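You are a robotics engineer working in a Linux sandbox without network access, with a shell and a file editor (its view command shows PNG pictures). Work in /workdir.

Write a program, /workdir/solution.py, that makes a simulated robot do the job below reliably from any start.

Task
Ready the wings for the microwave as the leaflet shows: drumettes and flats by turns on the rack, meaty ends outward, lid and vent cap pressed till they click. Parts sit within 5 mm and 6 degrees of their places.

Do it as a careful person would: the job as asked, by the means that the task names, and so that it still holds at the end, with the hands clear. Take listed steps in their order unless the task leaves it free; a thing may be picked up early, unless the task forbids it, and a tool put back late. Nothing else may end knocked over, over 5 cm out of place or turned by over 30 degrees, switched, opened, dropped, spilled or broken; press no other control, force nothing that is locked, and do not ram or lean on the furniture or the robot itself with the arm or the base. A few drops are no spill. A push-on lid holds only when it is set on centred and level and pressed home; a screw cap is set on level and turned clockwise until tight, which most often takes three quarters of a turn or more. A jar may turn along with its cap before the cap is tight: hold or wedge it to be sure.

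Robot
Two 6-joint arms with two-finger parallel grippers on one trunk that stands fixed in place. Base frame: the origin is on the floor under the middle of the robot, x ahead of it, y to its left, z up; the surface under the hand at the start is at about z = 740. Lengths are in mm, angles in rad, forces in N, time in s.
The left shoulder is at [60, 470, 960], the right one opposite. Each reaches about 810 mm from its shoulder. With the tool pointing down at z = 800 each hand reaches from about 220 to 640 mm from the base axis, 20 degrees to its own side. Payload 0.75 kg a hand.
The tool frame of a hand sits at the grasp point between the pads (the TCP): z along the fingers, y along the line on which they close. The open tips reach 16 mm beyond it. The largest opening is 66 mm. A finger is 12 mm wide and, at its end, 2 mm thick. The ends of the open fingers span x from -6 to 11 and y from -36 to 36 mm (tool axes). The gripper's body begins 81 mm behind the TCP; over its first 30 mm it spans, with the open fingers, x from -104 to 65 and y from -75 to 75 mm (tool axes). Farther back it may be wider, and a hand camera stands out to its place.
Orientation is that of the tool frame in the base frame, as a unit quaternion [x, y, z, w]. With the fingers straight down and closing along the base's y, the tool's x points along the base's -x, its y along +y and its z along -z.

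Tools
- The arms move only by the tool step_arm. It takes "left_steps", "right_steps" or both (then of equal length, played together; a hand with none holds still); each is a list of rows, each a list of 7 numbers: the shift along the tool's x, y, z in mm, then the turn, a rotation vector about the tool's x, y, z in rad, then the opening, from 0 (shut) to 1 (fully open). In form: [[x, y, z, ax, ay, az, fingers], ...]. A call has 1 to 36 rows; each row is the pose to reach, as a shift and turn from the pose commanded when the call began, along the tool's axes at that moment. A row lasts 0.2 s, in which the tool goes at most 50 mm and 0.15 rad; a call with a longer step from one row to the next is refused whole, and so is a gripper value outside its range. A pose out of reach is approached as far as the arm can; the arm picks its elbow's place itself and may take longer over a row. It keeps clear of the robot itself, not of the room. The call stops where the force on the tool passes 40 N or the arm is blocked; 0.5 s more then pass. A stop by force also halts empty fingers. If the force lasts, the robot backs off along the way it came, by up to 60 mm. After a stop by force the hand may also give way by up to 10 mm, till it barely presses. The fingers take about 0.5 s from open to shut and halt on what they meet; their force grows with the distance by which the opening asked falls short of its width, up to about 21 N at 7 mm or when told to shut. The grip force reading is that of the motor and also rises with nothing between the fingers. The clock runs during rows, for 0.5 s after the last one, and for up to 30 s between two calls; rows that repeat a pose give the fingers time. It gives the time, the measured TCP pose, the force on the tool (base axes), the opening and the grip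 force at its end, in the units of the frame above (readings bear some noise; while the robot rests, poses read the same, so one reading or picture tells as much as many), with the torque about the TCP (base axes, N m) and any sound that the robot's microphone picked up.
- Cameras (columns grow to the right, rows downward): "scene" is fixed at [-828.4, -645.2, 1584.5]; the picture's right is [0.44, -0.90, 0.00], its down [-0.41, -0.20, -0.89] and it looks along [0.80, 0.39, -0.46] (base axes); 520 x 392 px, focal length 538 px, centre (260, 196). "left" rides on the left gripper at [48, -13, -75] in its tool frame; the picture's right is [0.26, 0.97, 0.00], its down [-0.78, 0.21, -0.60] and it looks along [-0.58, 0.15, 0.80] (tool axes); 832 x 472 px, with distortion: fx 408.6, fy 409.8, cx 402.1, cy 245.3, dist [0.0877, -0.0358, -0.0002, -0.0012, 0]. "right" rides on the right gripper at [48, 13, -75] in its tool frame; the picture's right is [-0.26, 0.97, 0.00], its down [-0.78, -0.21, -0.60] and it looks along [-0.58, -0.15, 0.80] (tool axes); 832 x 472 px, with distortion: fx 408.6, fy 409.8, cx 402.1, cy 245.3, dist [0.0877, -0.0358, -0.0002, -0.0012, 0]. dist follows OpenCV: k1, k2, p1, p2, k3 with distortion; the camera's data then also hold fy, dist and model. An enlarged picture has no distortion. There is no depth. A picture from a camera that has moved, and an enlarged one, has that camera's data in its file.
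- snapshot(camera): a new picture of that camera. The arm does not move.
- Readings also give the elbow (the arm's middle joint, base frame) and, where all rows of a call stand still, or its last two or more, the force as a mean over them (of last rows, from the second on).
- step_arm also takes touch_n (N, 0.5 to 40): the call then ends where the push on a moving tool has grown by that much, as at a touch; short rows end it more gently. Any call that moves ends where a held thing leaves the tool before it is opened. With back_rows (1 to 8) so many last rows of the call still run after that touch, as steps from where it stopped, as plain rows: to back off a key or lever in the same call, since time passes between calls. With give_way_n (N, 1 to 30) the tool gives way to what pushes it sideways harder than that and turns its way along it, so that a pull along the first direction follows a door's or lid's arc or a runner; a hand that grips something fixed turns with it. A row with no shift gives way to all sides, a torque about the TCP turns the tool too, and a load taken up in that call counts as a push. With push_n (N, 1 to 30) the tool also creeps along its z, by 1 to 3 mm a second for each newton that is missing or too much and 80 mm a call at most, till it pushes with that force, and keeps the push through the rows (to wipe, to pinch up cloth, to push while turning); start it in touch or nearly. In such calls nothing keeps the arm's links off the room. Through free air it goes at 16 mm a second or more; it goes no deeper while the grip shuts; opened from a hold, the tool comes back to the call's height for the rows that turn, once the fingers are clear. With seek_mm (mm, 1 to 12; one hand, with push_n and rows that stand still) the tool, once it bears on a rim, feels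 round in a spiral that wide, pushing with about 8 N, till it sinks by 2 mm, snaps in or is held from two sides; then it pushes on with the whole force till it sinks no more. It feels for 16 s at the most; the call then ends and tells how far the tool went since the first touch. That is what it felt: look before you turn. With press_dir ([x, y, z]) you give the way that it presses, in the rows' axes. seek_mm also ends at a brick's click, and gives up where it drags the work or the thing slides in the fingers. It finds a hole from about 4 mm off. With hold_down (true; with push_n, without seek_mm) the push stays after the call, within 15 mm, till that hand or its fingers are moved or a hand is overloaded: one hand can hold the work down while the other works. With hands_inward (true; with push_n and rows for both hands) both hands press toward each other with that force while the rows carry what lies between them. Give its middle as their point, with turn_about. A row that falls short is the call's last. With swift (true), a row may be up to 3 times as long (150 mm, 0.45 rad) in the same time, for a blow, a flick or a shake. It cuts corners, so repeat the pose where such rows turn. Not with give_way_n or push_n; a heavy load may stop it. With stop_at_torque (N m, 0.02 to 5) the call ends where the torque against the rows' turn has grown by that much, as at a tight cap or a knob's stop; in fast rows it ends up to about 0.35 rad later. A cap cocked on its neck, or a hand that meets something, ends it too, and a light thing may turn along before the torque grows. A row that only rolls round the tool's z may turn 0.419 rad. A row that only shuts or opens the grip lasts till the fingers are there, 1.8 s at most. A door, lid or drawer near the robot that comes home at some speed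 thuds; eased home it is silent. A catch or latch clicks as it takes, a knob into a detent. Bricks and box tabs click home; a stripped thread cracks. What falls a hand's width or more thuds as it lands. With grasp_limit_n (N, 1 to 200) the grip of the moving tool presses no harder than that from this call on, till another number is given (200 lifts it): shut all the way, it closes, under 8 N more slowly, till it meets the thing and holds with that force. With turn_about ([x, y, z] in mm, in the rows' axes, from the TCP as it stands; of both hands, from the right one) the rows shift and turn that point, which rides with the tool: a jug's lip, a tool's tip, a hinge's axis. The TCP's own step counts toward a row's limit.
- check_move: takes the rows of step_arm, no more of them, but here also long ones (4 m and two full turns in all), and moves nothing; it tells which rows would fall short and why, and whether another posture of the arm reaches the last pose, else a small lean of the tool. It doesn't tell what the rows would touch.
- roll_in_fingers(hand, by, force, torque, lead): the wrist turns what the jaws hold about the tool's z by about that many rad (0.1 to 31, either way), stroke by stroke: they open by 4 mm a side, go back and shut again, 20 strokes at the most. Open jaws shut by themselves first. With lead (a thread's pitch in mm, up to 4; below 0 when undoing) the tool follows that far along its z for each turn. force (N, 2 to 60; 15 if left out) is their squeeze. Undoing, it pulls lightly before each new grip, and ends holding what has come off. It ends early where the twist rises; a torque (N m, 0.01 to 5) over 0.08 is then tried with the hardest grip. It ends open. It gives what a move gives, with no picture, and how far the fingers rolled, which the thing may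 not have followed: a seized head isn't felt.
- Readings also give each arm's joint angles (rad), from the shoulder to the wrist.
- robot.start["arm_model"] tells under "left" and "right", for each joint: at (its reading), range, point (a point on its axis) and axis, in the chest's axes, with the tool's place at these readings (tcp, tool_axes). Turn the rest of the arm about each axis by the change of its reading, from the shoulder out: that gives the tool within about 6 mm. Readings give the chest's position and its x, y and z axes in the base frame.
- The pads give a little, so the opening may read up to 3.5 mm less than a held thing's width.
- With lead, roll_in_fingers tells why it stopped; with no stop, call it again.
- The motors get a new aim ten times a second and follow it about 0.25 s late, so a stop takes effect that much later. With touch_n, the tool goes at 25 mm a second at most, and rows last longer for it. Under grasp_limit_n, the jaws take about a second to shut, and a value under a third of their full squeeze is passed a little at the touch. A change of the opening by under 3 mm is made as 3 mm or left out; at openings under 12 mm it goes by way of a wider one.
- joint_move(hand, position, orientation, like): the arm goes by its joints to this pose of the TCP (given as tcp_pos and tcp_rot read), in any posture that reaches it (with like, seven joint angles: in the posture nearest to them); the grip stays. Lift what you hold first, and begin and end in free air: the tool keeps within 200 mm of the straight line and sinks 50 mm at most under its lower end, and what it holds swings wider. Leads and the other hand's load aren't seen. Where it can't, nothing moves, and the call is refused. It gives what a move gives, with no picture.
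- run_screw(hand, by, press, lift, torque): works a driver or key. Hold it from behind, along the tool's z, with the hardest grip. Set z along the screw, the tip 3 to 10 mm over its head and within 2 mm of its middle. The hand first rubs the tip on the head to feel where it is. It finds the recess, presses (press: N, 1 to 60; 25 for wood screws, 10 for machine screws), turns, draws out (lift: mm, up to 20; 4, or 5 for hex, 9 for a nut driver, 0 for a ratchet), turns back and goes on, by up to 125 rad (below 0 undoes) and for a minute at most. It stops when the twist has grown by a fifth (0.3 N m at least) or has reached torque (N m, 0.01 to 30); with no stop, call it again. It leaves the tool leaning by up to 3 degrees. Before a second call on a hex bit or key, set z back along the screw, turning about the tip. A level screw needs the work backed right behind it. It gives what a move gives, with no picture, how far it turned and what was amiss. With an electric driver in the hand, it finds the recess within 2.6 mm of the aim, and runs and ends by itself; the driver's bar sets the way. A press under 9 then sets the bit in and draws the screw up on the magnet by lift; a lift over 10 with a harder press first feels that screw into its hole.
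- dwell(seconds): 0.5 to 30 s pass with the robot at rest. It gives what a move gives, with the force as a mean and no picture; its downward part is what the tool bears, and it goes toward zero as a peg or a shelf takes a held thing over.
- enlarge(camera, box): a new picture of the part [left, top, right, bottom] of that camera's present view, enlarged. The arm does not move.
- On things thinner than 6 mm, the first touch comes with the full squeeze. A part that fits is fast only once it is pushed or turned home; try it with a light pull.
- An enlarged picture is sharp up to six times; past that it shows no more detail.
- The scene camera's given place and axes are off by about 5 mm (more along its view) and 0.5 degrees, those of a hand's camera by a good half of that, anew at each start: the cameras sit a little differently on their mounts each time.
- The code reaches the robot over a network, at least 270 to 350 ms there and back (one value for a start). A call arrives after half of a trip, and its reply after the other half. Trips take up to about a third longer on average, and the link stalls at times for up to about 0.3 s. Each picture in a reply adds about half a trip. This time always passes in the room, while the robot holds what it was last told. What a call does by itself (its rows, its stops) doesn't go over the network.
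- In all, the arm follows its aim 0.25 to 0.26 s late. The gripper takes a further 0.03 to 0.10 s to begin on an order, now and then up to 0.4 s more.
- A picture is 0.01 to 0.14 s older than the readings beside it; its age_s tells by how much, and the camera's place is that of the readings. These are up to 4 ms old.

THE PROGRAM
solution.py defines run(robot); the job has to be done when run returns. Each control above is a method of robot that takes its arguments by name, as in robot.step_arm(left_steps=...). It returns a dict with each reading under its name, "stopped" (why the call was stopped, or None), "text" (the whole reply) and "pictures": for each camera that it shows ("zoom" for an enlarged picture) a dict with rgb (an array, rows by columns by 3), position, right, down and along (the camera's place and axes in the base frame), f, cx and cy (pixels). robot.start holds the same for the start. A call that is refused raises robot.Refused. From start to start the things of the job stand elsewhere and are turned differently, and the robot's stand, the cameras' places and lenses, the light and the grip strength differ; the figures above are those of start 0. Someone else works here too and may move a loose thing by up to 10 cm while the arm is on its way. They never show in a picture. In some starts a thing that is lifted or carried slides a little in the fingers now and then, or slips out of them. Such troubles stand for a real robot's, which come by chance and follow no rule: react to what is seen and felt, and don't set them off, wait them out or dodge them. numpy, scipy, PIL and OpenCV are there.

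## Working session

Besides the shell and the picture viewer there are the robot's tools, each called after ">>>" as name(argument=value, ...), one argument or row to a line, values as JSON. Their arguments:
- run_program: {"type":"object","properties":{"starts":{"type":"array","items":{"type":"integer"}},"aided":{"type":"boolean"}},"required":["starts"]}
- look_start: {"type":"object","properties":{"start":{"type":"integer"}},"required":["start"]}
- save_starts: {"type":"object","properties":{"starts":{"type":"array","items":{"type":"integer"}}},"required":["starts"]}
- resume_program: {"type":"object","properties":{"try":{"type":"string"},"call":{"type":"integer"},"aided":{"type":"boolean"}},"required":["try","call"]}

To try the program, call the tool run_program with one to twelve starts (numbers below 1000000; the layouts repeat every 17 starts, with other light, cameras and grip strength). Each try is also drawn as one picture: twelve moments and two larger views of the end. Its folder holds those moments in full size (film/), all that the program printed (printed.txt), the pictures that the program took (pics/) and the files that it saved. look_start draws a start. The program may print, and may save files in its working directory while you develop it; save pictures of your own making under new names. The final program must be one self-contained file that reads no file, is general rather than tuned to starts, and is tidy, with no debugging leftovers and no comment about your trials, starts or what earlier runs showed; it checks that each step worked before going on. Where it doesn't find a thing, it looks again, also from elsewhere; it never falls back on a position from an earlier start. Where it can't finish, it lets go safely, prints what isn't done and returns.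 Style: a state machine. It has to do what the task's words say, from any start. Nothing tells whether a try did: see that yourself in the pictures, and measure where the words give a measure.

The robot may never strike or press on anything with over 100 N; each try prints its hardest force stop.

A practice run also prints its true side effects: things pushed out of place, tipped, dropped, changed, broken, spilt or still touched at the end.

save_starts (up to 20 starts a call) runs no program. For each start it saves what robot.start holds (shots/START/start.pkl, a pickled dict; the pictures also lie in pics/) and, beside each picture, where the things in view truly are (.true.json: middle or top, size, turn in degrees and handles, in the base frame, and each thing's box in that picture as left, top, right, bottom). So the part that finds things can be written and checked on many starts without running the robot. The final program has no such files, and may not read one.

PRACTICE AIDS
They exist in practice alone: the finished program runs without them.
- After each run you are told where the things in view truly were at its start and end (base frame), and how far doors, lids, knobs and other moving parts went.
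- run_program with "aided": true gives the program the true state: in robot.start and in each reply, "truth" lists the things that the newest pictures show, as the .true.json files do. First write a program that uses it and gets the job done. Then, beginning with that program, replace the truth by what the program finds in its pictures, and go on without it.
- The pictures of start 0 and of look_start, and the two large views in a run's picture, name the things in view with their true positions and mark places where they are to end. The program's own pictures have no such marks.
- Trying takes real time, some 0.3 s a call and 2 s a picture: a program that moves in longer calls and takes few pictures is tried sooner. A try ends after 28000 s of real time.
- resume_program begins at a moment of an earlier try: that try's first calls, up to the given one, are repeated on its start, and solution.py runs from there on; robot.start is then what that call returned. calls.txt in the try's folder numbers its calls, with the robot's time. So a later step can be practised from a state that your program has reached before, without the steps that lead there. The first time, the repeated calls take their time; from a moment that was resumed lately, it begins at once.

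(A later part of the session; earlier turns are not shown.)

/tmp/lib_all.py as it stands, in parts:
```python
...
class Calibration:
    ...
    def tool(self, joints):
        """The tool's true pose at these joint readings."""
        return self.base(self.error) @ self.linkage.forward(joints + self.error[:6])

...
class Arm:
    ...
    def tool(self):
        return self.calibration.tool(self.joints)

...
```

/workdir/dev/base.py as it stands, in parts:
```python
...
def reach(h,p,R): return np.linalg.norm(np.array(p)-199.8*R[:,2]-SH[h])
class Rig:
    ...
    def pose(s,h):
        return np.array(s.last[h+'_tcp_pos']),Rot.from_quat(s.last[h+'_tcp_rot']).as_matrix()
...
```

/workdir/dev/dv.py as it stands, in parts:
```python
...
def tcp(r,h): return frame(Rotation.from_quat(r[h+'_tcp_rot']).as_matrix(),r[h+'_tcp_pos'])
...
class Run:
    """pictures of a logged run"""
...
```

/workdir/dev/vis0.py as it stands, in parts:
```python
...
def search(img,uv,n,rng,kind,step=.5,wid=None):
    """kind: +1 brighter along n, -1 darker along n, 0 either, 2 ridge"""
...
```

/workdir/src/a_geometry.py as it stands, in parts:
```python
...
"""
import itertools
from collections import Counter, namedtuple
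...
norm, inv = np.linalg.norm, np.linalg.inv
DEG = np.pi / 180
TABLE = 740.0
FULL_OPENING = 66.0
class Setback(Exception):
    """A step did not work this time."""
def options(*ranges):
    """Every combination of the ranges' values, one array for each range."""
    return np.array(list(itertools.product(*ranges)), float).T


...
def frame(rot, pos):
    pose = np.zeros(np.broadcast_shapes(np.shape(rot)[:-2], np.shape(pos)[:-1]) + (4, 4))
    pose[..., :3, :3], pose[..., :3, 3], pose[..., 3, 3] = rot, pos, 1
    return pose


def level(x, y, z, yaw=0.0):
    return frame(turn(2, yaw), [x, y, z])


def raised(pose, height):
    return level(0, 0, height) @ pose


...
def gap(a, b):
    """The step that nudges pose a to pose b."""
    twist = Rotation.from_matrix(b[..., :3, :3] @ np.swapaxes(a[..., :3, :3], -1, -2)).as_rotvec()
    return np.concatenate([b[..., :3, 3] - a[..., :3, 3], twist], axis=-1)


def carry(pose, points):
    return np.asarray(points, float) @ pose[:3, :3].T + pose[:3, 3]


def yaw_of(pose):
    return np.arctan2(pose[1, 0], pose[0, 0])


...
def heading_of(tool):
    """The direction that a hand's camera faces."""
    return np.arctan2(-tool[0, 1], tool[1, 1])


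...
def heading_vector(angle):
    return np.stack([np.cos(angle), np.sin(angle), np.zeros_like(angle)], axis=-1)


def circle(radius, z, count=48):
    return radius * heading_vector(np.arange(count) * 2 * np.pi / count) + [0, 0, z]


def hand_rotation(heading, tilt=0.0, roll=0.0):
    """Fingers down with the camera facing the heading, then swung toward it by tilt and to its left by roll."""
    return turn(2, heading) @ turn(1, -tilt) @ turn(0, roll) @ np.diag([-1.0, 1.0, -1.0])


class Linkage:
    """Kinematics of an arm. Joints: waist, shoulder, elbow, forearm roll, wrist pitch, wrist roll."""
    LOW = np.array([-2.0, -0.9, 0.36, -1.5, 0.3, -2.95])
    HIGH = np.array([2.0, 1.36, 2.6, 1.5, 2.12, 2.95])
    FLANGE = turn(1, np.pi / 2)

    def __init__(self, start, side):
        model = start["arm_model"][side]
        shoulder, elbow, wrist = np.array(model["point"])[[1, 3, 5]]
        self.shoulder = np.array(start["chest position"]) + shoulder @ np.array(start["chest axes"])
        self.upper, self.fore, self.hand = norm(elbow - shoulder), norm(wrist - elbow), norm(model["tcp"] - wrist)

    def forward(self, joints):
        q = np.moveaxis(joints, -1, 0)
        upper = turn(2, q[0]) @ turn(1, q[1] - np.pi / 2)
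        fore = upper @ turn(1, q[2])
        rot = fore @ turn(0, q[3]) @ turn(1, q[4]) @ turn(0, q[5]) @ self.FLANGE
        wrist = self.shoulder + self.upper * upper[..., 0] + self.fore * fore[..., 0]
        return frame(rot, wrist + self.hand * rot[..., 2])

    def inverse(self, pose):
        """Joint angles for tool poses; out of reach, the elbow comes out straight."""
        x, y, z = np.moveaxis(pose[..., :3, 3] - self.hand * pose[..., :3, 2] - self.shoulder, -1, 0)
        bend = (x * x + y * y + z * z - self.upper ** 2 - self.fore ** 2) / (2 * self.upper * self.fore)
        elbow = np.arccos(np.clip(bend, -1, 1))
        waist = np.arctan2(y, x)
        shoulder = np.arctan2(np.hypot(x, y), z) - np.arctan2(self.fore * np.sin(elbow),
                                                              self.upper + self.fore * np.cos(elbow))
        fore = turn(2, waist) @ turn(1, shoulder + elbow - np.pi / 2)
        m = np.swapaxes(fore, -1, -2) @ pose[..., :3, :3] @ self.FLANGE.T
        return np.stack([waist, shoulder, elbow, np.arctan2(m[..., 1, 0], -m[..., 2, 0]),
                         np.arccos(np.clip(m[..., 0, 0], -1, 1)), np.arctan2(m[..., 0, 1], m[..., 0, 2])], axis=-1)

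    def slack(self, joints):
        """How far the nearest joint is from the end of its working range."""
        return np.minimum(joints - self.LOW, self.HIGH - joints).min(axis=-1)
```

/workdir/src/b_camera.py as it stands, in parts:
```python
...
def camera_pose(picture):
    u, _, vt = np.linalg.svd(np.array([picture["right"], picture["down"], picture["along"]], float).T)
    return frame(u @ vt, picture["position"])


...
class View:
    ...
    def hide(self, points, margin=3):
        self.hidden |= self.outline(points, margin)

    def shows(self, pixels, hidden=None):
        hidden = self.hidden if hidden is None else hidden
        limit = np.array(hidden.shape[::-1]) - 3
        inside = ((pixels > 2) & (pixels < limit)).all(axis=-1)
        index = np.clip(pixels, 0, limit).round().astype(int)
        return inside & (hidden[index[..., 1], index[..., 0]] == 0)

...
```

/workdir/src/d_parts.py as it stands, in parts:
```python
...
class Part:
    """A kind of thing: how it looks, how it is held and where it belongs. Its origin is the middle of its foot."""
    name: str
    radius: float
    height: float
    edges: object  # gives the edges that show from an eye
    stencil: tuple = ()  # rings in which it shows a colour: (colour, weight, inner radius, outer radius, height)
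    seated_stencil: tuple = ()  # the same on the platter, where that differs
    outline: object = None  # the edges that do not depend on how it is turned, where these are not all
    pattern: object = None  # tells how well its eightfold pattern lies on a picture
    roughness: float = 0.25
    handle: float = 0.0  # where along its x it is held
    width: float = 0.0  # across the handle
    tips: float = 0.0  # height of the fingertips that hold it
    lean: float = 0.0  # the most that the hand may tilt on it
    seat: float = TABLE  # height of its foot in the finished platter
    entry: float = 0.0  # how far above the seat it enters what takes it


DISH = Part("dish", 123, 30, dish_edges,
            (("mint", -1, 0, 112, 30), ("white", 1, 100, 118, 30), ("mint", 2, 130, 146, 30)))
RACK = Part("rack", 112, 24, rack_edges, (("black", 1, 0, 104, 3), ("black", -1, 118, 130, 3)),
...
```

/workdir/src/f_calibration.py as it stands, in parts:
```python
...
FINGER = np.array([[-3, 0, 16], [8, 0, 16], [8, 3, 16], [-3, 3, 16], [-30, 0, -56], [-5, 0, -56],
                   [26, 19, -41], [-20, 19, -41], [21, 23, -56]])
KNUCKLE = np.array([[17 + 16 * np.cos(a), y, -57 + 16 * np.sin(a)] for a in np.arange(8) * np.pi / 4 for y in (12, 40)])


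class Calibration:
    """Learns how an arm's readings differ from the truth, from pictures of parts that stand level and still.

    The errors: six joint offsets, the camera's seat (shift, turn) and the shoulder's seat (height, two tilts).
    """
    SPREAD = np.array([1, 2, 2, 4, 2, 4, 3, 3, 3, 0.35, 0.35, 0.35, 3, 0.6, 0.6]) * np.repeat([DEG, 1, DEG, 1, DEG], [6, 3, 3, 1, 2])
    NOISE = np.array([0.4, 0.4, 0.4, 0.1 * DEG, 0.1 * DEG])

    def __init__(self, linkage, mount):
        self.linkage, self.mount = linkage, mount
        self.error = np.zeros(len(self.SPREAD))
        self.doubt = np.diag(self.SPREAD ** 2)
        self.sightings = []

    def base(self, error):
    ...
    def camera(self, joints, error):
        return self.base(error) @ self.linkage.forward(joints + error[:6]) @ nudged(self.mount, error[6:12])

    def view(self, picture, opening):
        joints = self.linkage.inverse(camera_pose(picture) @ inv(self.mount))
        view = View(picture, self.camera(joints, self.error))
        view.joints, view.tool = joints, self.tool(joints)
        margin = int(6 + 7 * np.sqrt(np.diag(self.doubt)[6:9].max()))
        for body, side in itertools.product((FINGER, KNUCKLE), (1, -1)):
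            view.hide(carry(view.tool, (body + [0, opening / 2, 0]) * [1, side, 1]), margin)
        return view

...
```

```bash
cd /workdir; cat dev/wrap.py; echo ------; cat dev/dv.py; echo ------; cat dev/u3.py; echo -----; cat dev/w1.py; ls runs
```

```text
# ======== dev only
import pickle as _pk, time as _tm, traceback as _tb
np.set_printoptions(precision=2, suppress=True, linewidth=170)
class Logged:
    def __init__(s, robot):
        s._r=robot; s.start=robot.start; s.Refused=robot.Refused; s.log=[('start',None,s._strip(robot.start))]; s.truth={}; s.looks=[]; s.seen=[]
        s._truth(robot.start)
    def _strip(s,r):
        d={k:v for k,v in r.items() if k!='pictures'}
        d['pictures']={c:{k:v for k,v in p.items() if k!='rgb'} for c,p in r.get('pictures',{}).items()}
        return d
    def _truth(s,r):
        if r.get('truth') is not None: s.seen=r['truth']; s.truth.update({t['name']:t for t in r['truth']})
    def __getattr__(s,name):
        def call(**k):
            try: r=getattr(s._r,name)(**k)
            except s.Refused as e:
                s.log.append((name,k,{'refused':str(e),'pictures':{}})); raise
            s.log.append((name,k,s._strip(r))); s._truth(r); return r
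        return call
    def save(s): _pk.dump((s.log,s.looks),open('log.pkl','wb'))
def odd(reply):
    return [x for x in reply['text'].split('\n') if not x.startswith(('left_','right_','clock','chest','left joints','right joints','head '))]
NAMES={'dish':'round baking dish','rack':'crisping rack','pot':'sauce pot','lid':'sauce pot lid','cap':'vent cap','cover':'splash cover','drumette':'barbecue drumette','flat':'honey wing flat'}
UN=np.repeat([DEG,1,DEG,1,DEG],[6,3,3,1,2])
def spy(cls,name,fn):
    f=getattr(cls,name)
    def g(*a,**k):
        r=f(*a,**k); fn(r,*a,**k); return r
    setattr(cls,name,g)
def tru(r,part,near=None):
    ts=[t for t in r.seen if t['name']==NAMES[part.name]] or ([r.truth[NAMES[part.name]]] if NAMES[part.name] in r.truth and near is None else [])
    if not ts: return None
    t=ts[0] if near is None else min(ts,key=lambda t:norm(np.array(t['centre'][:2])-near[:2]))
    return np.array([*t['centre'][:2],t['foot_top_z'][0],t['yaw'],t['tilt']])
def watch(r):
    def rec(v,arm): r.looks.append(dict(call=len(r.log)-1,side=arm.side,error=arm.calibration.error.copy(),doubt=arm.calibration.doubt.copy(),width=arm.width)); v.n=len(r.looks)-1
    spy(Arm,'look',rec)
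------
import pickle,glob,json,sys,os
src=''.join(open(f).read() for f in sorted(glob.glob('/workdir/src/[a-z]_*.py')))
open('/tmp/lib_all.py','w').write(src)
exec(compile(src,'/tmp/lib_all.py','exec'))
from PIL import Image
np.set_printoptions(precision=2, suppress=True, linewidth=170)
def tcp(r,h): return frame(Rotation.from_quat(r[h+'_tcp_rot']).as_matrix(),r[h+'_tcp_pos'])
def oldlog(run):
    L=pickle.load(open('/workdir/runs/'+run+'/log.pkl','rb')); out=[]; last=None
    for n,k,r in L:
        if 'left_tcp_pos' in r: last=r
        for c,p in r['pictures'].items():
            out.append(dict(pic=p,kind=c,cam=k['camera'] if c=='zoom' else c,read=last,truth=r.get('truth')))
    return L[0][2],out
def dots(im,uv,col=(255,0,255),s=1,r=1):
    for u in uv:
        if 0<=u[0]<im.shape[1]/s and 0<=u[1]<im.shape[0]/s:
            c=(int(round((u[0]+.5)*s-.5)),int(round((u[1]+.5)*s-.5)))
            if r: cv2.circle(im,c,r,col,-1)
            else: im[min(c[1],im.shape[0]-1),min(c[0],im.shape[1]-1)]=col
def sheet(ims,cols,scale=1.,out='/tmp/a.png'):
    ims=[cv2.resize(np.ascontiguousarray(i),None,fx=scale,fy=scale,interpolation=cv2.INTER_AREA) for i in ims]
    h=max(i.shape[0] for i in ims); w=max(i.shape[1] for i in ims)
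    W=np.zeros((h*((len(ims)+cols-1)//cols),w*cols,3),np.uint8)
    for k,i in enumerate(ims): W[k//cols*h:k//cols*h+i.shape[0],k%cols*w:k%cols*w+i.shape[1]]=i
    Image.fromarray(W).save(out)
class Run:
    """pictures of a logged run"""
    def __init__(s,run):
        s.dir=glob.glob('/workdir/runs/'+run+'*')[0] if not os.path.isdir('/workdir/runs/'+run) else '/workdir/runs/'+run
        s.log,s.looks=pickle.load(open(s.dir+'/log.pkl','rb')); s.start=s.log[0][2]
        s.files=[f for f in sorted(glob.glob(s.dir+'/pics/*.png'),key=lambda f:int(os.path.basename(f).split('_')[0])) if not os.path.basename(f).startswith('000')]
        s.cal={}
        for h in ('left','right'):
            s.cal[h]=Calibration(Linkage(s.start,h),inv(tcp(s.start,h))@camera_pose(s.start['pictures'][h]))
    def __len__(s): return len(s.looks)
    def view(s,i,final=False):
        l=s.looks[i]; h=l['side']; c=s.cal[h]; src=[x for x in s.looks if x['side']==h][-1] if final else l
        c.error,c.doubt=src['error'],src['doubt']; r=s.log[l['call']][2]
        p=dict(r['pictures'][h]); p['rgb']=np.array(Image.open(s.files[i]).convert('RGB'))
        v=c.view(p,l['width']); v.truth=r.get('truth'); v.side=h; v.call=l['call']; v.width=l['width']; return v
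------
def heading_of(tool): return np.arctan2(-tool[0,1],tool[1,1])
def run(robot):
    r=Logged(robot); B=Bench(r); L,R=B.left,B.right
    def show(res,s,arm,view,part,near,span):
        print(len(r.log),'sight',arm.side,part.name,None if res is None else (res[:3,3]-tru(r,part)[:3],arm.calibration.misfit[-1].round(1)))
    spy(Bench,'sight',show)
    def held(arm,part,grip):
        v=arm.look(); f=fit_part(v,part,v.tool@grip,[3,3,3,.06,.06,.06]); g=inv(v.tool)@f.pose
        print(len(r.log),'  held',part.name,'share %.2f n %d'%(f.share,f.count),gap(grip,g)/[1,1,1,DEG,DEG,DEG],'pos',f.pose[:3,3],'tilt %.1f'%np.degrees(tilt_of(f.pose)),'true',tru(r,part),'w',arm.width)
        return (g if f.share>.5 else grip),v
    def pick(arm,part,z,opening,dest):
        p=B.find(arm,part)
        for tilt in np.arange(0,.75,.05):
            P=[frame(hand_rotation(arm.bearing(x),tilt),x+[0,0,z+h])@level(*-PAD) for x in (p[:3,3],dest) for h in (0,60)]
            if arm.strain(np.array(P))<.4: break
        print('tilt',tilt)
        G=lambda p:frame(hand_rotation(arm.bearing(p[:3,3]),tilt),p[:3,3]+[0,0,z])@level(*-PAD)
        for k in range(2):
            arm.travel(raised(G(p),55)@level(15,0,0),CLEAR if k==0 else 0); q=B.sight(arm,arm.look(),part,p[:3,3],120)
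            if q is None: break
            d=norm(q[:3,3]-p[:3,3]); p=q
            if d<10: break
        arm.grip(opening)
        arm.move(raised(G(p),30),15); arm.shift(G(p)[:3,3]); print('  at grasp',gap(G(p),arm.tool)/[1,1,1,DEG,DEG,DEG]); arm.look()
        grip=inv(arm.tool)@p; grip[1,3]=0
        arm.grip(0); print('  width',arm.width); grip,_=held(arm,part,grip)
        arm.move(raised(arm.tool,50),15); grip,_=held(arm,part,grip)
        return grip
    def tool_for(grip,place,heading):
        return level(*place,heading-heading_of(inv(grip)))@inv(grip)
    def hover(arm,part,grip,dest,h,top):
        t=tool_for(grip,dest+[0,0,h],arm.bearing(dest))
        arm.travel(raised(t,25),top+(t[2,3]-dest[2]-h),30); grip,v=held(arm,part,grip)
        arm.move(tool_for(grip,dest+[0,0,h],arm.bearing(dest)),10); grip,v=held(arm,part,grip)
        return grip,v
    def lower(arm,part,grip,dest):
        for h in (dest,):
            arm.shift(h,point=grip[:3,3]); print('  lowered',(arm.tool@grip)[:3,3]-dest,'F',arm.force,odd(arm.reply))
        return held(arm,part,grip)[0]
    def release(arm,part,opening=66):
        arm.grip(opening); arm.move(raised(arm.tool,70),15); arm.grip(66); arm.look(); print('  released',tru(r,part),odd(arm.reply))
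    try:
        B.calibrate(B.use(L),RACK); print(L.calibration.error/UN,np.sqrt(np.diag(L.calibration.doubt))/UN)
        B.calibrate(B.use(R),DISH); print(R.calibration.error/UN,np.sqrt(np.diag(R.calibration.doubt))/UN)
        d=B.find(B.use(L),DISH)[:3,3]+[0,0,4]
        g=pick(L,RACK,17,66,d); g,v=hover(L,RACK,g,d,32,TABLE+70); lower(L,RACK,g,d-[0,0,1.5]); release(L,RACK)
        B.feet[RACK]=tru(r,RACK)[2]; B.places[RACK]=level(*d)
        d=B.find(B.use(R),RACK)[:3,3]+[0,0,3]
        print('MARK pot',len(r.log))
        g=pick(R,POT,38,66,d); g,v=hover(R,POT,g,d,27,TABLE+60); lower(R,POT,g,d-[0,0,1.5]); release(R,POT)
        B.feet[POT]=tru(r,POT)[2]; B.places[POT]=level(*d)
        d=B.find(R,POT)[:3,3]+[0,0,41]
        print('MARK lid',len(r.log))
        g=pick(R,LID,20,40,d); g,v=hover(R,LID,g,d,14,TABLE+80); g=lower(R,LID,g,d)
        for n in (8,16,25):
            R.send([R.command]*8,push_n=n); print('  push',n,(R.tool@g)[:3,3]-d,R.force,odd(R.reply)); held(R,LID,g)
        release(R,LID,40)
        d=B.find(R,DISH)[:3,3]+[0,0,21.6]
        print('MARK cover',len(r.log))
        g=pick(R,COVER,84,60,d); g,v=hover(R,COVER,g,d,14,TABLE+90); lower(R,COVER,g,d-[0,0,1.5]); release(R,COVER)
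        for hd in (0,.7): B.look_at(R,d+[0,0,94],200,hd)
        B.look_at(R,d+[0,0,40],380)
        t=tru(r,COVER); d=d+(t-tru(r,DISH))[:3]*[1,1,0]; d[2]=t[2]+94-14
        print('MARK cap',len(r.log))
        g=pick(R,CAP,12,66,d); g,v=hover(R,CAP,g,d,22,TABLE+140); g=lower(R,CAP,g,d+[0,0,3])
        for n in (8,16,25):
            R.send([R.command]*8,push_n=n); print('  push',n,(R.tool@g)[:3,3]-d,R.force,odd(R.reply)); held(R,CAP,g)
        release(R,CAP)
        B.look_at(R,d,220,0,.4)
    except Exception: _tb.print_exc()
    finally: r.save()
-----
def run(robot):
    r=Logged(robot); watch(r); B=Bench(r); L,R=B.left,B.right
    try:
        B.calibrate(B.use(L),RACK); B.calibrate(L,RACK,4); print(L.calibration.error/UN,np.sqrt(np.diag(L.calibration.doubt))/UN)
        pan=np.array(r.truth['wing pan']['centre']); print('first',len(r.looks))
        rng=np.random.default_rng(1); tried=[L.joints]
        D,H,T,Ro=options((170,210,260),np.arange(-2.6,2.61,.2),np.arange(-.5,.61,.1),(-.4,-.2,0,.2,.4))
        for k in range(26):
            c=pan+[rng.uniform(-50,50),rng.uniform(-90,90),15]
            P=L.vantages(c,D,H,T,Ro); P=P[np.isfinite(L.strain(P[:,None]))&in_the_open(P,830)]
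            apart=norm((L.calibration.joints(P)[:,None]-tried)*[2,1,1,1,1,.7],axis=-1).min(axis=1)
            L.travel(P[np.argmax(apart)],CLEAR); tried.append(L.joints); L.look()
    except Exception: _tb.print_exc()
    finally: r.save()
002_start0
003_start7
004_start0
005_start16
006_start0
007_start0
007_start17
008_start16
008_start33
008_start50
009_start3
009_start8
010_start16
010_start9
011_start0
012_start1
012_start5
013_start5
014_start2
015_start7
016_start7
016_start9
```

View /workdir/start0/pics/000_scene.png

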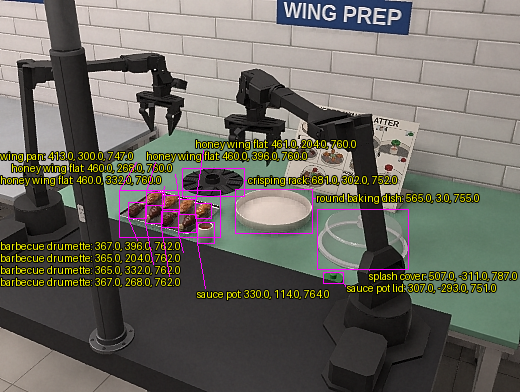

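```bash
cd /workdir; python3 - <<'E'
import json,glob
for s in range(17):
    T={}
    for f in glob.glob(f'shots/{s}/**/*.true.json',recursive=True):
        d=json.load(open(f))
        for t in (d if isinstance(d,list) else d.get('things',d.get('truth'))):
            T[(t['name'],round(t['centre'][0]),round(t['centre'][1]))]=t
    o=[]
    for n,sh in (('round baking dish','dish'),('crisping rack','rack'),('sauce pot','pot'),('sauce pot lid','lid'),('vent cap','cap'),('splash cover','cov'),('wing pan','pan')):
        ts=[t for k,t in T.items() if k[0]==n]
        o.append(f"{sh} "+(f"{ts[0]['centre'][0]:.0f},{ts[0]['centre'][1]:.0f}"+(f"/{ts[0]['yaw']:.0f}" if sh=='pan' else '') if ts else '-'))
    print(s,' | '.join(o))
    if s in (0,1,2):
        for k,t in T.items():
            if 'honey' in k[0] or 'drum' in k[0]: print('    ',k,t['yaw'])
    if s==0: print([t for k,t in T.items() if k[0]=='crisping rack'][0])
E
cat runs/015_start7/printed.txt | tail -75 | cut -c1-220
```

```text
0 dish 565,3 | rack 681,302 | pot 330,114 | lid 307,-293 | cap 322,-386 | cov 507,-311 | pan 413,300/-90
     ('barbecue drumette', 367, 396) 4.0
     ('honey wing flat', 460, 332) -3.0
     ('barbecue drumette', 365, 204) 178.0
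     ('honey wing flat', 460, 268) 2.0
     ('barbecue drumette', 365, 332) -177.0
     ('honey wing flat', 460, 396) -5.0
     ('barbecue drumette', 367, 268) 5.0
     ('honey wing flat', 461, 204) 176.0
{'name': 'crisping rack', 'centre': [681.0, 302.0, 752.0], 'size': [224.0, 224.0, 24.0], 'yaw': -73.0, 'tilt': 0, 'foot_top_z': [740.0, 764.0], 'box': [251, 195, 447, 348]}
1 dish 499,-101 | rack 647,197 | pot 397,-297 | lid 317,-384 | cap 309,-544 | cov 551,-533 | pan 369,211/-94
     ('barbecue drumette', 329, 309) 0.0
     ('honey wing flat', 417, 240) -7.0
     ('barbecue drumette', 315, 118) 174.0
     ('honey wing flat', 413, 176) -2.0
     ('barbecue drumette', 323, 246) 179.0
     ('honey wing flat', 421, 304) -9.0
     ('barbecue drumette', 320, 182) 1.0
     ('honey wing flat', 410, 112) 172.0
2 dish 399,-95 | rack 627,172 | pot 394,-284 | lid 418,-414 | cap 363,-536 | cov 615,-439 | pan 350,195/-96
     ('barbecue drumette', 313, 295) -2.0
     ('honey wing flat', 399, 222) -9.0
     ('barbecue drumette', 292, 105) 172.0
     ('honey wing flat', 393, 158) -4.0
     ('barbecue drumette', 306, 232) 177.0
     ('honey wing flat', 406, 286) -11.0
     ('barbecue drumette', 300, 168) -1.0
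     ('honey wing flat', 387, 94) 170.0
3 dish 411,-75 | rack 614,288 | pot 316,-270 | lid 418,-282 | cap - | cov 512,-486 | pan 348,290/-90
4 dish 468,-33 | rack 660,337 | pot 314,-216 | lid 321,-349 | cap 340,-454 | cov 531,-391 | pan 396,259/-93
5 dish 547,30 | rack 708,340 | pot 383,-174 | lid 380,-359 | cap 364,-446 | cov 615,-302 | pan 471,339/-90
6 dish 583,-77 | rack 688,242 | pot 332,-544 | lid 372,-129 | cap 361,-443 | cov 582,-423 | pan 417,258/-93
7 dish 406,-82 | rack 676,185 | pot 283,-341 | lid 369,-341 | cap 380,-440 | cov 568,-363 | pan 349,237/-87
8 dish 592,-115 | rack 734,224 | pot 384,-173 | lid 433,-375 | cap 410,-553 | cov 655,-467 | pan 484,254/-89
9 dish 440,10 | rack 667,307 | pot 303,-173 | lid 374,-291 | cap 350,-439 | cov 555,-360 | pan 363,340/-85
10 dish 587,-41 | rack 700,278 | pot 314,-103 | lid 320,-242 | cap 300,-374 | cov 531,-348 | pan 343,324/-89
11 dish 552,-84 | rack 658,195 | pot 314,-34 | lid 336,-203 | cap 372,-424 | cov 603,-364 | pan 415,241/-96
12 dish 554,-233 | rack 675,158 | pot 360,-260 | lid 354,-448 | cap 339,-542 | cov 551,-572 | pan 395,162/-87
13 dish 513,-52 | rack 658,240 | pot 422,-246 | lid 340,-240 | cap 379,-476 | cov 624,-339 | pan 423,271/-92
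14 dish 525,-129 | rack 694,221 | pot 319,-87 | lid 347,-419 | cap 405,-591 | cov 593,-450 | pan 418,210/-86
15 dish 466,-8 | rack 670,280 | pot 399,-234 | lid 420,-342 | cap 355,-459 | cov 595,-344 | pan 402,325/-85
16 dish 540,-3 | rack 558,290 | pot 465,-217 | lid 344,-90 | cap 304,-299 | cov 550,-419 | pan 320,325/-94
87 sight right rack (array([-7.76, -5.15,  0.  ]), np.float64(0.9))
MARK pot 87
89 sight right pot None
91 sight right pot (array([-11.34,  -3.81,   0.  ]), np.float64(0.1))
93 sight right pot (array([-10.83,  -4.47,   0.  ]), np.float64(0.7))
tilt 0.0
96 sight right pot (array([-10.92,  -4.75,   0.  ]), np.float64(0.5))
  at grasp [-2.43 -0.89 -0.66  0.8  -0.67  0.09]
  width 44.8
102   held pot share 0.71 n 40 [-1.26 -0.3   0.74 -0.02 -0.16  0.  ] pos [ 272.52 -344.68  739.24] tilt 0.4 true [ 282. -341.  740.    0.] w 44.8
104   held pot share 0.70 n 40 [-0.15  0.09  0.   -0.13 -0.12 -0.01] pos [ 275.06 -343.78  792.89] tilt 1.4 true [ 284. -340.  793.    1.] w 44.8
106   held pot share 0.77 n 43 [-0.39 -0.06  0.3   0.15 -0.12 -0.  ] pos [393.26 -88.79 790.96] tilt 0.9 true [401. -84. 792.   1.] w 44.8
108   held pot share 0.68 n 38 [-0.07 -0.13  0.    0.15 -0.06 -0.  ] pos [393.37 -87.94 772.32] tilt 0.9 true [401. -83. 773.   1.] w 44.8
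  lowered [1.85 1.08 1.7 ] F [-9.1 -8.1  4.2] []
110   held pot share 0.68 n 38 [-0.09  0.34 -0.09 -0.46 -0.35  0.01] pos [397.22 -85.05 748.31] tilt 1.5 true [405. -80. 749.   2.] w 44.8
  released [405. -81. 749.   0.] []
117 sight right pot None
119 sight right pot (array([-8.07, -4.83,  0.  ]), np.float64(0.1))
MARK lid 119
121 sight right lid None
123 sight right lid (array([-9.37, -5.42,  0.  ]), np.float64(0.4))
125 sight right lid (array([-9.69, -5.34,  0.  ]), np.float64(0.4))
tilt 0.0
128 sight right lid (array([-9.74, -5.16,  0.  ]), np.float64(0.6))
  at grasp [-1.61 -0.32  0.43  0.99 -0.86  0.18]
  width 16.5
134   held lid share 0.91 n 42 [-0.75 -0.26  0.98  0.66 -0.2  -0.05] pos [ 360.36 -347.03  739.45] tilt 1.1 true [ 370. -342.  740.    0.] w 16.5
136   held lid share 0.91 n 41 [-0.06  0.06  0.2  -0.13 -0.09 -0.03] pos [ 363.7  -347.74  791.52] tilt 1.6 true [ 373. -342.  792.    1.] w 16.5
139   held lid share 0.80 n 37 [ 0.72  0.21 -2.02 -0.78  2.35  0.07] pos [392.02 -85.49 824.42] tilt 3.5 true [401. -80. 823.   2.] w 16.5
141   held lid share 0.87 n 39 [ 0.14  0.06 -0.13  0.71  1.23 -0.08] pos [393.61 -87.61 799.54] tilt 2.1 true [402. -82. 798.   2.] w 16.5
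  lowered [ 1.66 -0.37  2.32] F [-8.5 -8.   2.5] []
143   held lid share 0.73 n 32 [ 0.1   0.08 -0.36 -1.34  0.31  0.18] pos [397.81 -85.46 792.81] tilt 1.5 true [406. -80. 790.   3.] w 16.5
  push 8 [2.62 0.79 0.77] [-7.96 -8.75  9.21] ['heard: snap']
145   held lid share 0.84 n 38 [-0.03  0.03  0.16  0.21 -1.14  0.02] pos [398.75 -84.42 791.25] tilt 0.4 true [407. -79. 789.   2.] w 16.5
  push 16 [4.18 2.29 0.42] [-8.85 -9.34 16.43] []
147   held lid share 0.89 n 40 [ 0.2   0.08  0.11 -0.19 -0.06  0.08] pos [400.26 -83.01 790.78] tilt 1.3 true [408. -78. 789.   1.] w 16.5
  push 25 [5.75 4.18 0.23] [-11.4  -12.72  24.45] []
149   held lid share 0.87 n 39 [ 0.39  0.07  0.48 -0.1   1.49 -0.05] pos [401.73 -81.33 789.9 ] tilt 2.4 true [410. -76. 789.   1.] w 16.5
  released [411. -75. 790.   0.] []
157 sight right dish (array([-7.76, -5.21,  0.  ]), np.float64(2.1))
MARK cover 157
159 sight right cover (array([-9.57, -7.58,  0.  ]), np.float64(0.4))
161 sight right cover (array([-9.64, -7.37,  0.  ]), np.float64(0.5))
tilt 0.0
164 sight right cover (array([-9.29, -7.05,  0.  ]), np.float64(0.5))
  at grasp [-0.44 -0.52 -1.27  0.45 -1.17  0.32]
  width 37.5
170   held cover share 0.94 n 108 [-0.23 -0.43 -0.1   0.06  0.04 -0.  ] pos [ 558.69 -370.19  739.65] tilt 0.1 true [ 568. -363.  740.    0.] w 37.5
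172   held cover share 0.66 n 76 [-0.23  0.   -0.02 -0.   -0.19  0.03] pos [ 558.37 -371.1   788.61] tilt 0.2 true [ 569. -364.  788.    0.] w 37.5
176   held cover share 0.83 n 95 [-0.02  0.05 -0.1  -0.03 -0.05 -0.01] pos [396.99 -86.75 800.75] tilt 0.1 true [405. -82. 801.   0.] w 37.5
178   held cover share 0.70 n 80 [-0.03 -0.02  0.09  0.01  0.   -0.  ] pos [399.3  -84.98 774.93] tilt 0.5 true [407. -80. 775.   0.] w 37.5
  lowered [0.42 0.29 1.1 ] F [1.6 0.7 3.7] []
180   held cover share 0.48 n 55 [-0.31 -0.12  0.31  0.07 -0.07 -0.  ] pos [400.24 -84.24 761.12] tilt 0.2 true [408. -79. 762.   0.] w 37.5
  released [408. -79. 762.   0.] []
MARK cap 190
192 sight right cap None
194 sight right cap (array([-11.68,  -4.37,   0.  ]), np.float64(0.2))
196 sight right cap (array([-11.32,  -5.32,   0.  ]), np.float64(1.4))
tilt 0.0
199 sight right cap (array([-11.17,  -5.32,   0.  ]), np.float64(1.1))
  at grasp [-2.1  -0.39 -0.6   0.07 -0.94  0.54]
  width 44.0
205   held cap share 0.89 n 17 [-1.06 -0.09 -0.48  1.41 -0.95 -0.05] pos [ 370.09 -450.85  740.78] tilt 1.8 true [ 381. -446.  741.    1.] w 44.0
207   held cap share 0.85 n 17 [-0.1  -0.05  0.33  1.08 -1.27 -0.05] pos [ 373.31 -450.39  793.43] tilt 3.7 true [ 384. -445.  794.    1.] w 44.0
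210   held cap share 0.69 n 18 [-0.8  -0.4   1.   -1.83 -1.32 -0.08] pos [397.73 -83.71 880.86] tilt 2.5 true [405. -80. 882.   5.] w 44.0
212   held cap share 0.87 n 20 [ 0.63  0.16 -0.63  0.77 -0.21 -0.  ] pos [398.41 -84.94 862.29] tilt 0.8 true [406. -80. 863.   4.] w 44.0
  lowered [ 0.29 -0.45 -0.9 ] F [ 1.8 -0.3  2.7] []
214   held cap share 0.85 n 22 [-0.88 -0.27  0.71 -1.87 -1.94 -0.04] pos [400.37 -83.62 843.55] tilt 2.0 true [407. -79. 846.   2.] w 43.7
  push 8 [ 1.56  0.93 -0.33] [ 1.06 -0.36  9.03] []
216   held cap share 0.75 n 21 [-0.63 -0.18  0.55 -2.18  0.47 -0.19] pos [401.61 -82.22 841.34] tilt 3.6 true [408. -78. 845.   2.] w 43.7
  push 16 [ 2.46  1.28 -1.27] [ 0.3  -1.18 16.79] ['heard: snap']
218   held cap share 0.74 n 20 [-0.48 -0.22 -0.2  -2.17 -0.03 -0.48] pos [402.15 -81.9  841.09] tilt 4.0 true [408. -78. 845.   0.] w 43.7
  push 25 [ 3.47  2.71 -5.21] [-1.95 -4.19 23.2 ] []
220   held cap share 0.69 n 18 [ 1.44 -0.16 -4.24 -0.99 -0.61 -0.2 ] pos [402.32 -81.87 841.12] tilt 4.3 true [408. -78. 845.   0.] w 43.4
  released [409. -78. 845.   0.] []
```

```bash
cd /workdir; python3 - <<'E'
import re
p='src/a_geometry.py'; s=open(p).read()
s=s.replace("LOW = np.array([-2.0, -0.9, 0.36, -1.5, 0.3, -2.95])","LOW = np.array([-2.0, -0.9, 0.22, -1.6, 0.25, -3.0])")
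s=s.replace("HIGH = np.array([2.0, 1.36, 2.6, 1.5, 2.12, 2.95])","HIGH = np.array([2.0, 1.45, 2.6, 1.6, 2.15, 3.0])")
s=s.replace('''    def inverse(self, pose):
        """Joint angles for tool poses; out of reach, the elbow comes out straight."""
        x, y, z = np.moveaxis(pose[..., :3, 3] - self.hand * pose[..., :3, 2] - self.shoulder, -1, 0)
''','''    def wrist(self, pose):
        return pose[..., :3, 3] - self.hand * pose[..., :3, 2] - self.shoulder

    def inverse(self, pose):
        """Joint angles for tool poses; out of reach, the elbow comes out straight."""
        x, y, z = np.moveaxis(self.wrist(pose), -1, 0)
''')
s=s.replace('''    def slack(self, joints):''','''    def way(self, first, last, shares):
        """Postures between two others, along which the wrist's reach and the tool's height change evenly."""
        shares = np.r_[0, 1, shares]
        joints = first + np.outer(shares, last - first)
        poses = self.forward(joints)
        now = np.column_stack([norm(self.wrist(poses)[:, :2], axis=1), poses[:, 2, 3]])
        out, up = (now[0] + np.outer(shares, now[1] - now[0]) - now).T
        poses[:, :3, 3] += out[:, None] * heading_vector(joints[:, 0]) + np.outer(up, [0, 0, 1])
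        return self.inverse(poses[2:])

    def slack(self, joints):''')
s=s.replace('''def heading_of(tool):
    """The direction that a hand's camera faces."""
    return np.arctan2(-tool[0, 1], tool[1, 1])''','''def heading_of(tool):
    """The direction that a hand's camera faces."""
    return np.arctan2(-tool[..., 0, 1], tool[..., 1, 1])''')
s=s.replace("return np.arctan2(pose[1, 0], pose[0, 0])","return np.arctan2(pose[..., 1, 0], pose[..., 0, 0])")
open(p,'w').write(s)
import pickle
st=pickle.load(open('shots/0/start.pkl','rb'))
print(st['arm_model']['left']['range'])
print(st['text'][:1500])
E
grep -h -o "heard[^'\"]*" -r runs/*/printed.txt | sort | uniq -c; python3 - <<'E'
import pickle,glob,collections
c=collections.Counter()
import re
for f in glob.glob('/workdir/runs/*/log.pkl'):
    L=pickle.load(open(f,'rb')); L=L[0] if isinstance(L,tuple) else L
    for n,k,r in L:
        for x in r.get('text','').split('\n'):
            if not x.startswith(('left_','right_','clock','chest','left joints','right joints','head ')): c[n+': '+re.sub(r'-?\d+\.?\d*','#',x)[:230]]+=1
        if r.get('refused'): c['REF '+r['refused'][:200]]+=1
for k,v in c.most_common(30): print(v,k)
E
```

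```text
[[-3.05433, 3.05433], [-1.81514, 1.22173], [0.0, 0.0], [0.03491, 3.10669], [-3.05433, 3.05433], [-1.8326, 2.19911], [-3.05433, 3.05433]]
clock: 0.0
left_tcp_pos: [408.0, 303.8, 1034.6]
left_tcp_rot: [0.002, 1.0, 0.004, -0.009]
left_contact_force: [-0.1, 0.1, -0.2]
left_ft_torque: [0.02, -0.03, 0.0]
left_gripper_width: 66.0
left_gripper_force: 0.0
left_joint angles: [0.445, 0.105, 0.0, 1.525, 0.002, 1.534, 0.44]
left_elbow: [142.1, 431.1, 1252.0]
right_tcp_pos: [277.6, -79.7, 1061.4]
right_tcp_rot: [-0.003, 1.0, -0.01, -0.005]
right_contact_force: [-0.4, 0.0, 0.6]
right_ft_torque: [0.0, 0.0, -0.03]
right_gripper_width: 66.0
right_gripper_force: 0.0
right_joint angles: [1.061, 0.33, 0.0, 1.119, 0.002, 1.716, 1.056]
right_elbow: [134.9, -336.0, 1225.0]
chest position: [0.1, -0.1, 960.1]
chest axes: [[1.0, -0.0002, 0.0], [0.0002, 1.0, 0.0], [0.0, 0.0, 1.0]]
      2 heard: snap
438 snapshot: taken
89 enlarge: # times; it has an f, cx and cy of its own
9 step_arm: stops so far: #, the hardest at # N
2 step_arm: heard: snap
2 step_arm: left hand out of reach, approached as far as the arm can: row # (row #: the arm would meet the robot's body; short by # mm and # rad)
2 step_arm: right hand out of reach, approached as far as the arm can: row # (row #: the arm would meet the robot's body; short by # mm and # rad)
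1 step_arm: left hand out of reach, approached as far as the arm can: row # (row #: the arm can't take that pose from this posture; short by # mm and # rad)
1 step_arm: right hand out of reach, approached as far as the arm can: row # (row #: the arm is stretched; short by # mm and # rad)
1 step_arm: stopped in row # (right hand): the force on the tool passed its limit at # N (the readings are from after the stop); the commanded pose is now the measured one
1 step_arm: left hand out of reach, approached as far as the arm can: row # (row #: the arm is stretched; short by # mm and # rad)
1 step_arm: 
1 REF row 8 steps farther than a row can; nothing moved
```

```bash
cd /workdir; sed -i 's/HIGH = np.array(\[2.0, 1.45, 2.6, 1.6, 2.15, 3.0\])/HIGH = np.array([2.0, 1.39, 2.6, 1.6, 2.15, 3.0])/' src/a_geometry.py; cat > /tmp/t.py <<'E'
exec(open('/workdir/dev/dv.py').read())
R=Run('015_start7') if False else None
L=pickle.load(open('/workdir/runs/016_start7/log.pkl','rb'))[0]
st=L[0][2]; K=Linkage(st,'left')
for n,k,r in L[::9]:
    if 'left_tcp_pos' in r: print(K.inverse(tcp(r,'left')), np.array(r['left_joint angles'])[[0,1,3,4,5,6]])
E
python3 /tmp/t.py
```

```text
[-0.89  0.41  1.27  0.    1.48 -0.89] [0.89 0.22 1.46 0.   1.48 0.89]
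[-0.24  1.05  0.44 -0.48  1.39 -1.47] [0.24 0.86 0.63 0.48 1.39 1.47]
[ 0.52 -0.05  2.45 -0.94  0.95  2.61] [-0.52 -0.25  2.65  0.94  0.95 -2.61]
[-0.48  1.03  0.68 -0.31  1.83  1.84] [ 0.48  0.83  0.87  0.31  1.83 -1.84]
[-1.4   0.08  2.31  1.15  0.58 -2.49] [ 1.4  -0.11  2.5  -1.14  0.58  2.49]
[-1.11  0.67  1.32  0.45  1.57  1.34] [ 1.11  0.47  1.51 -0.45  1.57 -1.34]
[-0.44  0.22  1.9  -0.7   0.91 -0.77] [0.44 0.03 2.1  0.7  0.91 0.76]
[-0.21  0.92  0.93 -0.22  1.86  1.71] [ 0.21  0.72  1.12  0.22  1.86 -1.71]
[-0.48  0.    2.21 -0.12  0.7   1.02] [ 0.48 -0.19  2.4   0.12  0.7  -1.02]
[-0.77  0.1   2.15  0.41  0.59 -2.64] [ 0.77 -0.09  2.35 -0.41  0.59  2.63]
[-1.38  0.18  2.06  0.64  1.17  0.24] [ 1.38 -0.02  2.26 -0.64  1.17 -0.24]
[-1.02 -0.19  2.51  0.91  0.48 -0.97] [ 1.02 -0.38  2.71 -0.91  0.48  0.97]
```

```bash
cd /workdir; python3 - <<'E'
p='src/a_geometry.py'; s=open(p).read()
i=s.index("    def slack(self, joints):")
s=s[:i]+'''    def strain(self, joints):
        """A cost that rises as a joint nears the end of its range, and is infinite beyond it."""
        room = np.minimum(joints - self.LOW, self.HIGH - joints) / self.EASE
        cost = 2 * (np.maximum(0, 1 - room) ** 2).sum(axis=-1) + 0.02 * joints[..., 5] ** 2
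        return np.where(room.min(axis=-1) > 0, cost, np.inf)
'''
s=s.replace("HIGH = np.array([2.0, 1.39, 2.6, 1.6, 2.15, 3.0])\n","HIGH = np.array([2.0, 1.405, 2.6, 1.6, 2.15, 3.0])\n    EASE = np.array([0.2, 0.14, 0.4, 0.3, 0.2, 0.3])\n")
open(p,'w').write(s)

p='src/b_camera.py'; s=open(p).read()
s=s.replace('''    def shows(self, pixels, hidden=None):''','''    def meat(self):
        """Mask of the wings, with a margin."""
        glazed = (np.maximum(self.cues["barbecue"], self.cues["honey"]) > 0).astype(np.uint8)
        return cv2.dilate(cv2.morphologyEx(glazed, cv2.MORPH_OPEN, np.ones((3, 3))), np.ones((13, 13)))

    def shows(self, pixels, hidden=None):''')
open(p,'w').write(s)

p='src/d_parts.py'; s=open(p).read()
s=s.replace('''    entry: float = 0.0  # how far above the seat it enters what takes it
''','''    entry: float = 0.0  # how far above the seat it enters what takes it

    def hull(self, pose):
        return carry(pose, np.vstack([circle(self.radius, 0), circle(self.radius, self.height)]))
''')
s=s.replace('''("mint", 2, 130, 146, 30)))''','''("mint", 2, 130, 146, 30)),
            handle=98, tips=21, lean=25 * DEG)''')
open(p,'w').write(s)

p='src/f_calibration.py'; s=open(p).read()
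s=s.replace('''KNUCKLE = np.array([[17 + 16 * np.cos(a), y, -57 + 16 * np.sin(a)] for a in np.arange(8) * np.pi / 4 for y in (12, 40)])
''','''KNUCKLE = np.array([[17 + 16 * np.cos(a), y, -57 + 16 * np.sin(a)]
                    for a in np.arange(8) * np.pi / 4 for y in (12, 40)])
PALM = options((-104, -50, 10, 65), (-75, -25, 25, 75), [-81]).T
PAD = np.array([2.0, 0, 7])


def finger_bodies(opening):
    """Corners of the convex pieces of the two fingers, in the tool's frame."""
    return [(body + [0, opening / 2, 0]) * [1, side, 1] for body in (FINGER, KNUCKLE) for side in (1, -1)]
''')
s=s.replace('''        for body, side in itertools.product((FINGER, KNUCKLE), (1, -1)):
            view.hide(carry(view.tool, (body + [0, opening / 2, 0]) * [1, side, 1]), margin)
''','''        for body in finger_bodies(opening):
            view.hide(carry(view.tool, body), margin)
''')
s=s.replace('''    SPREAD = np.array([1, 2, 2, 4, 2, 4, 3, 3, 3, 0.35, 0.35, 0.35, 3, 0.6, 0.6]) * np.repeat([DEG, 1, DEG, 1, DEG], [6, 3, 3, 1, 2])
''','''    SPREAD = np.r_[np.array([1, 2, 2, 4, 2, 4]) * DEG, [3] * 3, [0.35 * DEG] * 3, 3, [0.6 * DEG] * 2]
''')
open(p,'w').write(s)
E
cat > src/g_arm.py <<'E'


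# ---------------------------------------------------------------- moving an arm

CLEAR = TABLE + 160  # the height at which an empty hand travels


class Arm:
    """One arm with its camera. Poses given to it and by it are true ones, as far as its calibration knows."""
    PLAY = np.array([6, 13.5, 10.5, 3, 2.5, 5]) / 1000  # how far friction lets each joint trail its command
    SAG = np.array([0, -18.5, -10, 0, 0, 0]) / 1000  # the command that makes up for gravity
    STIFFNESS = np.array([43, 265, 227, 10.4, 37.1, 10.4]) * 1000  # N mm / rad

    def __init__(self, robot, side):
        self.robot, self.side, self.clicks = robot, side, 0
        self.linkage = Linkage(robot.start, side)
        self.take_in(robot.start)
        self.calibration = Calibration(self.linkage, inv(self.reading) @ camera_pose(robot.start["pictures"][side]))
        self.command, self.opening, self.sag = self.reading, FULL_OPENING, self.SAG.copy()

    def call(self, control, **arguments):
        try:
            return getattr(self.robot, control)(**arguments)
        except self.robot.Refused as refusal:
            raise Setback(f"{control} was refused: {refusal}") from None

    def take_in(self, reply):
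        self.reply = reply
        rot = Rotation.from_quat(reply[self.side + "_tcp_rot"]).as_matrix()
        self.reading = frame(rot, reply[self.side + "_tcp_pos"])
        self.joints = self.linkage.inverse(self.reading)
        self.width = min(FULL_OPENING, reply[self.side + "_gripper_width"])
        self.clicks += bool(re.search("heard.*(snap|click)", reply["text"]))

    @property
    def tool(self):
        return self.calibration.tool(self.joints)

    def look(self):
        return self.calibration.view(self.call("snapshot", camera=self.side)["pictures"][self.side], self.width)

    def send(self, commands, **settings):
        """Run commanded poses as the rows of one call."""
        steps = inv(self.command) @ np.array(commands)
        rows = np.column_stack([steps[:, :3, 3], Rotation.from_matrix(steps[:, :3, :3]).as_rotvec(),
                                np.full(len(steps), self.opening / FULL_OPENING)])
        self.take_in(self.call("step_arm", **{self.side + "_steps": rows.round(6).tolist()}, **settings))
        if self.reply["stopped"] or "out of reach" in self.reply["text"]:
            self.command = self.reading
            raise Setback(f"the {self.side} arm stopped: {self.reply['stopped'] or 'out of reach'}")
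        self.command = commands[-1]

    def get_in_step(self):
        """In free air, give the arm an absolute command, so that later rows start from a known one."""
        command = self.linkage.forward(self.joints + self.SAG)
        self.take_in(self.call("joint_move", hand=self.side, position=command[:3, 3].tolist(),
                               orientation=Rotation.from_matrix(command[:3, :3]).as_quat().tolist(),
                               like=self.reply[self.side + "_joint angles"]))
        self.command, self.sag = command, self.SAG.copy()

    def response(self, command, joints):
        """Where friction and gravity leave the joints under a command."""
        aim = self.linkage.inverse(command) - self.sag
        return np.clip(joints, aim - self.PLAY, aim + self.PLAY)

    def run(self, commands):
        """Send commands, and correct the sag by where the arm has got to."""
        for some in np.array_split(commands, 1 + len(commands) // 30):
            expected = self.joints
            for command in some:
                expected = self.response(command, expected)
            self.send(some)
            self.sag += 0.8 * (expected - self.joints)

    def move(self, goal, speed=30.0):
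        """Go to a pose, easing in and out, each joint led past its friction; speed is in mm a row."""
        at, last = self.joints, self.calibration.joints(goal)
        probe = self.linkage.forward(self.linkage.way(at, last, np.linspace(0, 1, 13)))
        strides = gap(probe[:-1], probe[1:])
        rows = 12 * 1.5 * max(norm(strides[:, :3], axis=1).max() / speed, norm(strides[:, 3:], axis=1).max() / 0.11)
        t = np.linspace(0, 1, int(rows) + 3)[1:]
        lead, aims = np.clip(self.linkage.inverse(self.command) - self.sag - at, -self.PLAY, self.PLAY), []
        for joints in self.linkage.way(at, last, t * t * (3 - 2 * t)):
            lead = np.clip(lead + 4 * (joints - at), -self.PLAY, self.PLAY)
            aims.append(joints + self.sag + lead)
            at = joints
        self.run(self.linkage.forward(np.array(aims)))

    def shift(self, goal, point=(0, 0, 0), stride=4.0):
        """Bring a point of the tool to a place by rows without a turn, which the arm follows most finely."""
        command, joints, commands = self.command.copy(), self.joints, []
        start = carry(self.tool, point)
        for place in np.linspace(start, goal, int(norm(goal - start) / stride) + 3)[1:]:
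            for _ in range(12):
                command[:3, 3] += place - carry(self.calibration.tool(self.response(command, joints)), point)
            joints = self.response(command, joints)
            commands.append(command.copy())
        self.run(commands)

    def settle(self, goal, point=(0, 0, 0)):
        """Shift till the point is where it should be."""
        for _ in range(4):
            if norm((carry(self.tool, point) - goal) * [1, 1, 0.6]) < 0.8:
                return
            self.shift(goal, point)

    def press(self, forces):
        """Push straight down, harder and harder, till a click is heard; then ease off."""
        levers = (self.linkage.forward(self.joints + 1e-3 * np.eye(6))[:, 2, 3] - self.reading[2, 3]) / 1e-3
        rest, clicks = self.joints + self.sag, self.clicks

        def ramp(aim):
            self.send(self.linkage.forward(np.linspace(self.linkage.inverse(self.command), aim, 6)[[1, 2, 3, 4, 5, 5]]))

        for force in forces:
            give = -force * levers / self.STIFFNESS
            ramp(rest + give + np.clip(give, -self.PLAY, self.PLAY))
            if self.clicks > clicks:
                break
        ramp(self.joints + self.sag)

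    def grip(self, opening, force=200):
        self.opening = opening
        self.send([self.command] * 3, grasp_limit_n=force)

    def bearing(self, point):
        return np.arctan2(*(np.asarray(point)[:2] - self.linkage.shoulder[:2])[::-1])

    def strain(self, poses):
        return self.linkage.strain(self.calibration.joints(poses))

    def aloft(self, pose, height):
        """The pose raised to a height if it is lower, and drawn in toward the shoulder till it is in reach."""
        pose = raised(pose, max(0, height - pose[2, 3]))
        while self.calibration.joints(pose)[2] < self.linkage.LOW[2]:
            pose = level(*-4 * heading_vector(self.bearing(pose[:3, 3]))) @ pose
        return pose

    def travel(self, goal, height=CLEAR, speed=42.0):
        """Rise to a height if need be, cross over, and come down to the goal."""
        if self.tool[2, 3] < height - 5:
            self.move(self.aloft(self.tool, height))
        if self.opening and self.tool[2, 3] > CLEAR - 20:
            self.get_in_step()
        self.move(self.aloft(goal, height), speed)
        if goal[2, 3] < height:
            self.move(goal, speed / 2)

    def vantages(self, target, distance, heading, tilt, roll=0.0):
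        """Tool poses from which the camera has the target above the fingertips, and the strain of each."""
        rot = hand_rotation(self.bearing(target) + heading, tilt, roll)
        sight = carry(self.calibration.mount, np.multiply.outer(distance, [0, -0.26, 0.966]))
        poses = frame(rot, target - np.einsum("...ij,...j->...i", rot, sight))
        x, z = poses[:, 0, 3], poses[:, 2, 3]
        return poses, np.where((z > CLEAR - 10) & (x > 170) & (x < 660), self.strain(poses), np.inf)
E
sed -i 's/^import itertools$/import itertools\nimport re/' src/a_geometry.py
python3 - <<'E'
import pickle,glob
for f in glob.glob('/workdir/runs/*/log.pkl'):
    L=pickle.load(open(f,'rb')); L=L[0] if isinstance(L,tuple) else L
    for n,k,r in L:
        for x in r.get('text','').split('\n'):
            if 'out of reach' in x: print(f[14:26],r['stopped'],x)
E
```

```text
008_start16/ None left hand out of reach, approached as far as the arm can: row 6 (row 6: the arm can't take that pose from this posture; short by 18.0 mm and 0.052 rad)
004_start0/l None right hand out of reach, approached as far as the arm can: row 3 (row 3: the arm is stretched; short by 5.0 mm and 0.035 rad)
004_start0/l None left hand out of reach, approached as far as the arm can: row 2 (row 2: the arm is stretched; short by 9.0 mm and 0.017 rad)
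016_start9/l None left hand out of reach, approached as far as the arm can: row 10 (row 10: the arm would meet the robot's body; short by 1.0 mm and 0.087 rad)
016_start9/l None left hand out of reach, approached as far as the arm can: row 5 (row 5: the arm would meet the robot's body; short by 7.0 mm and 0.087 rad)
005_start16/ None right hand out of reach, approached as far as the arm can: row 7 (row 7: the arm would meet the robot's body; short by 23.0 mm and 0.105 rad)
005_start16/ None right hand out of reach, approached as far as the arm can: row 7 (row 7: the arm would meet the robot's body; short by 18.0 mm and 0.087 rad)
```

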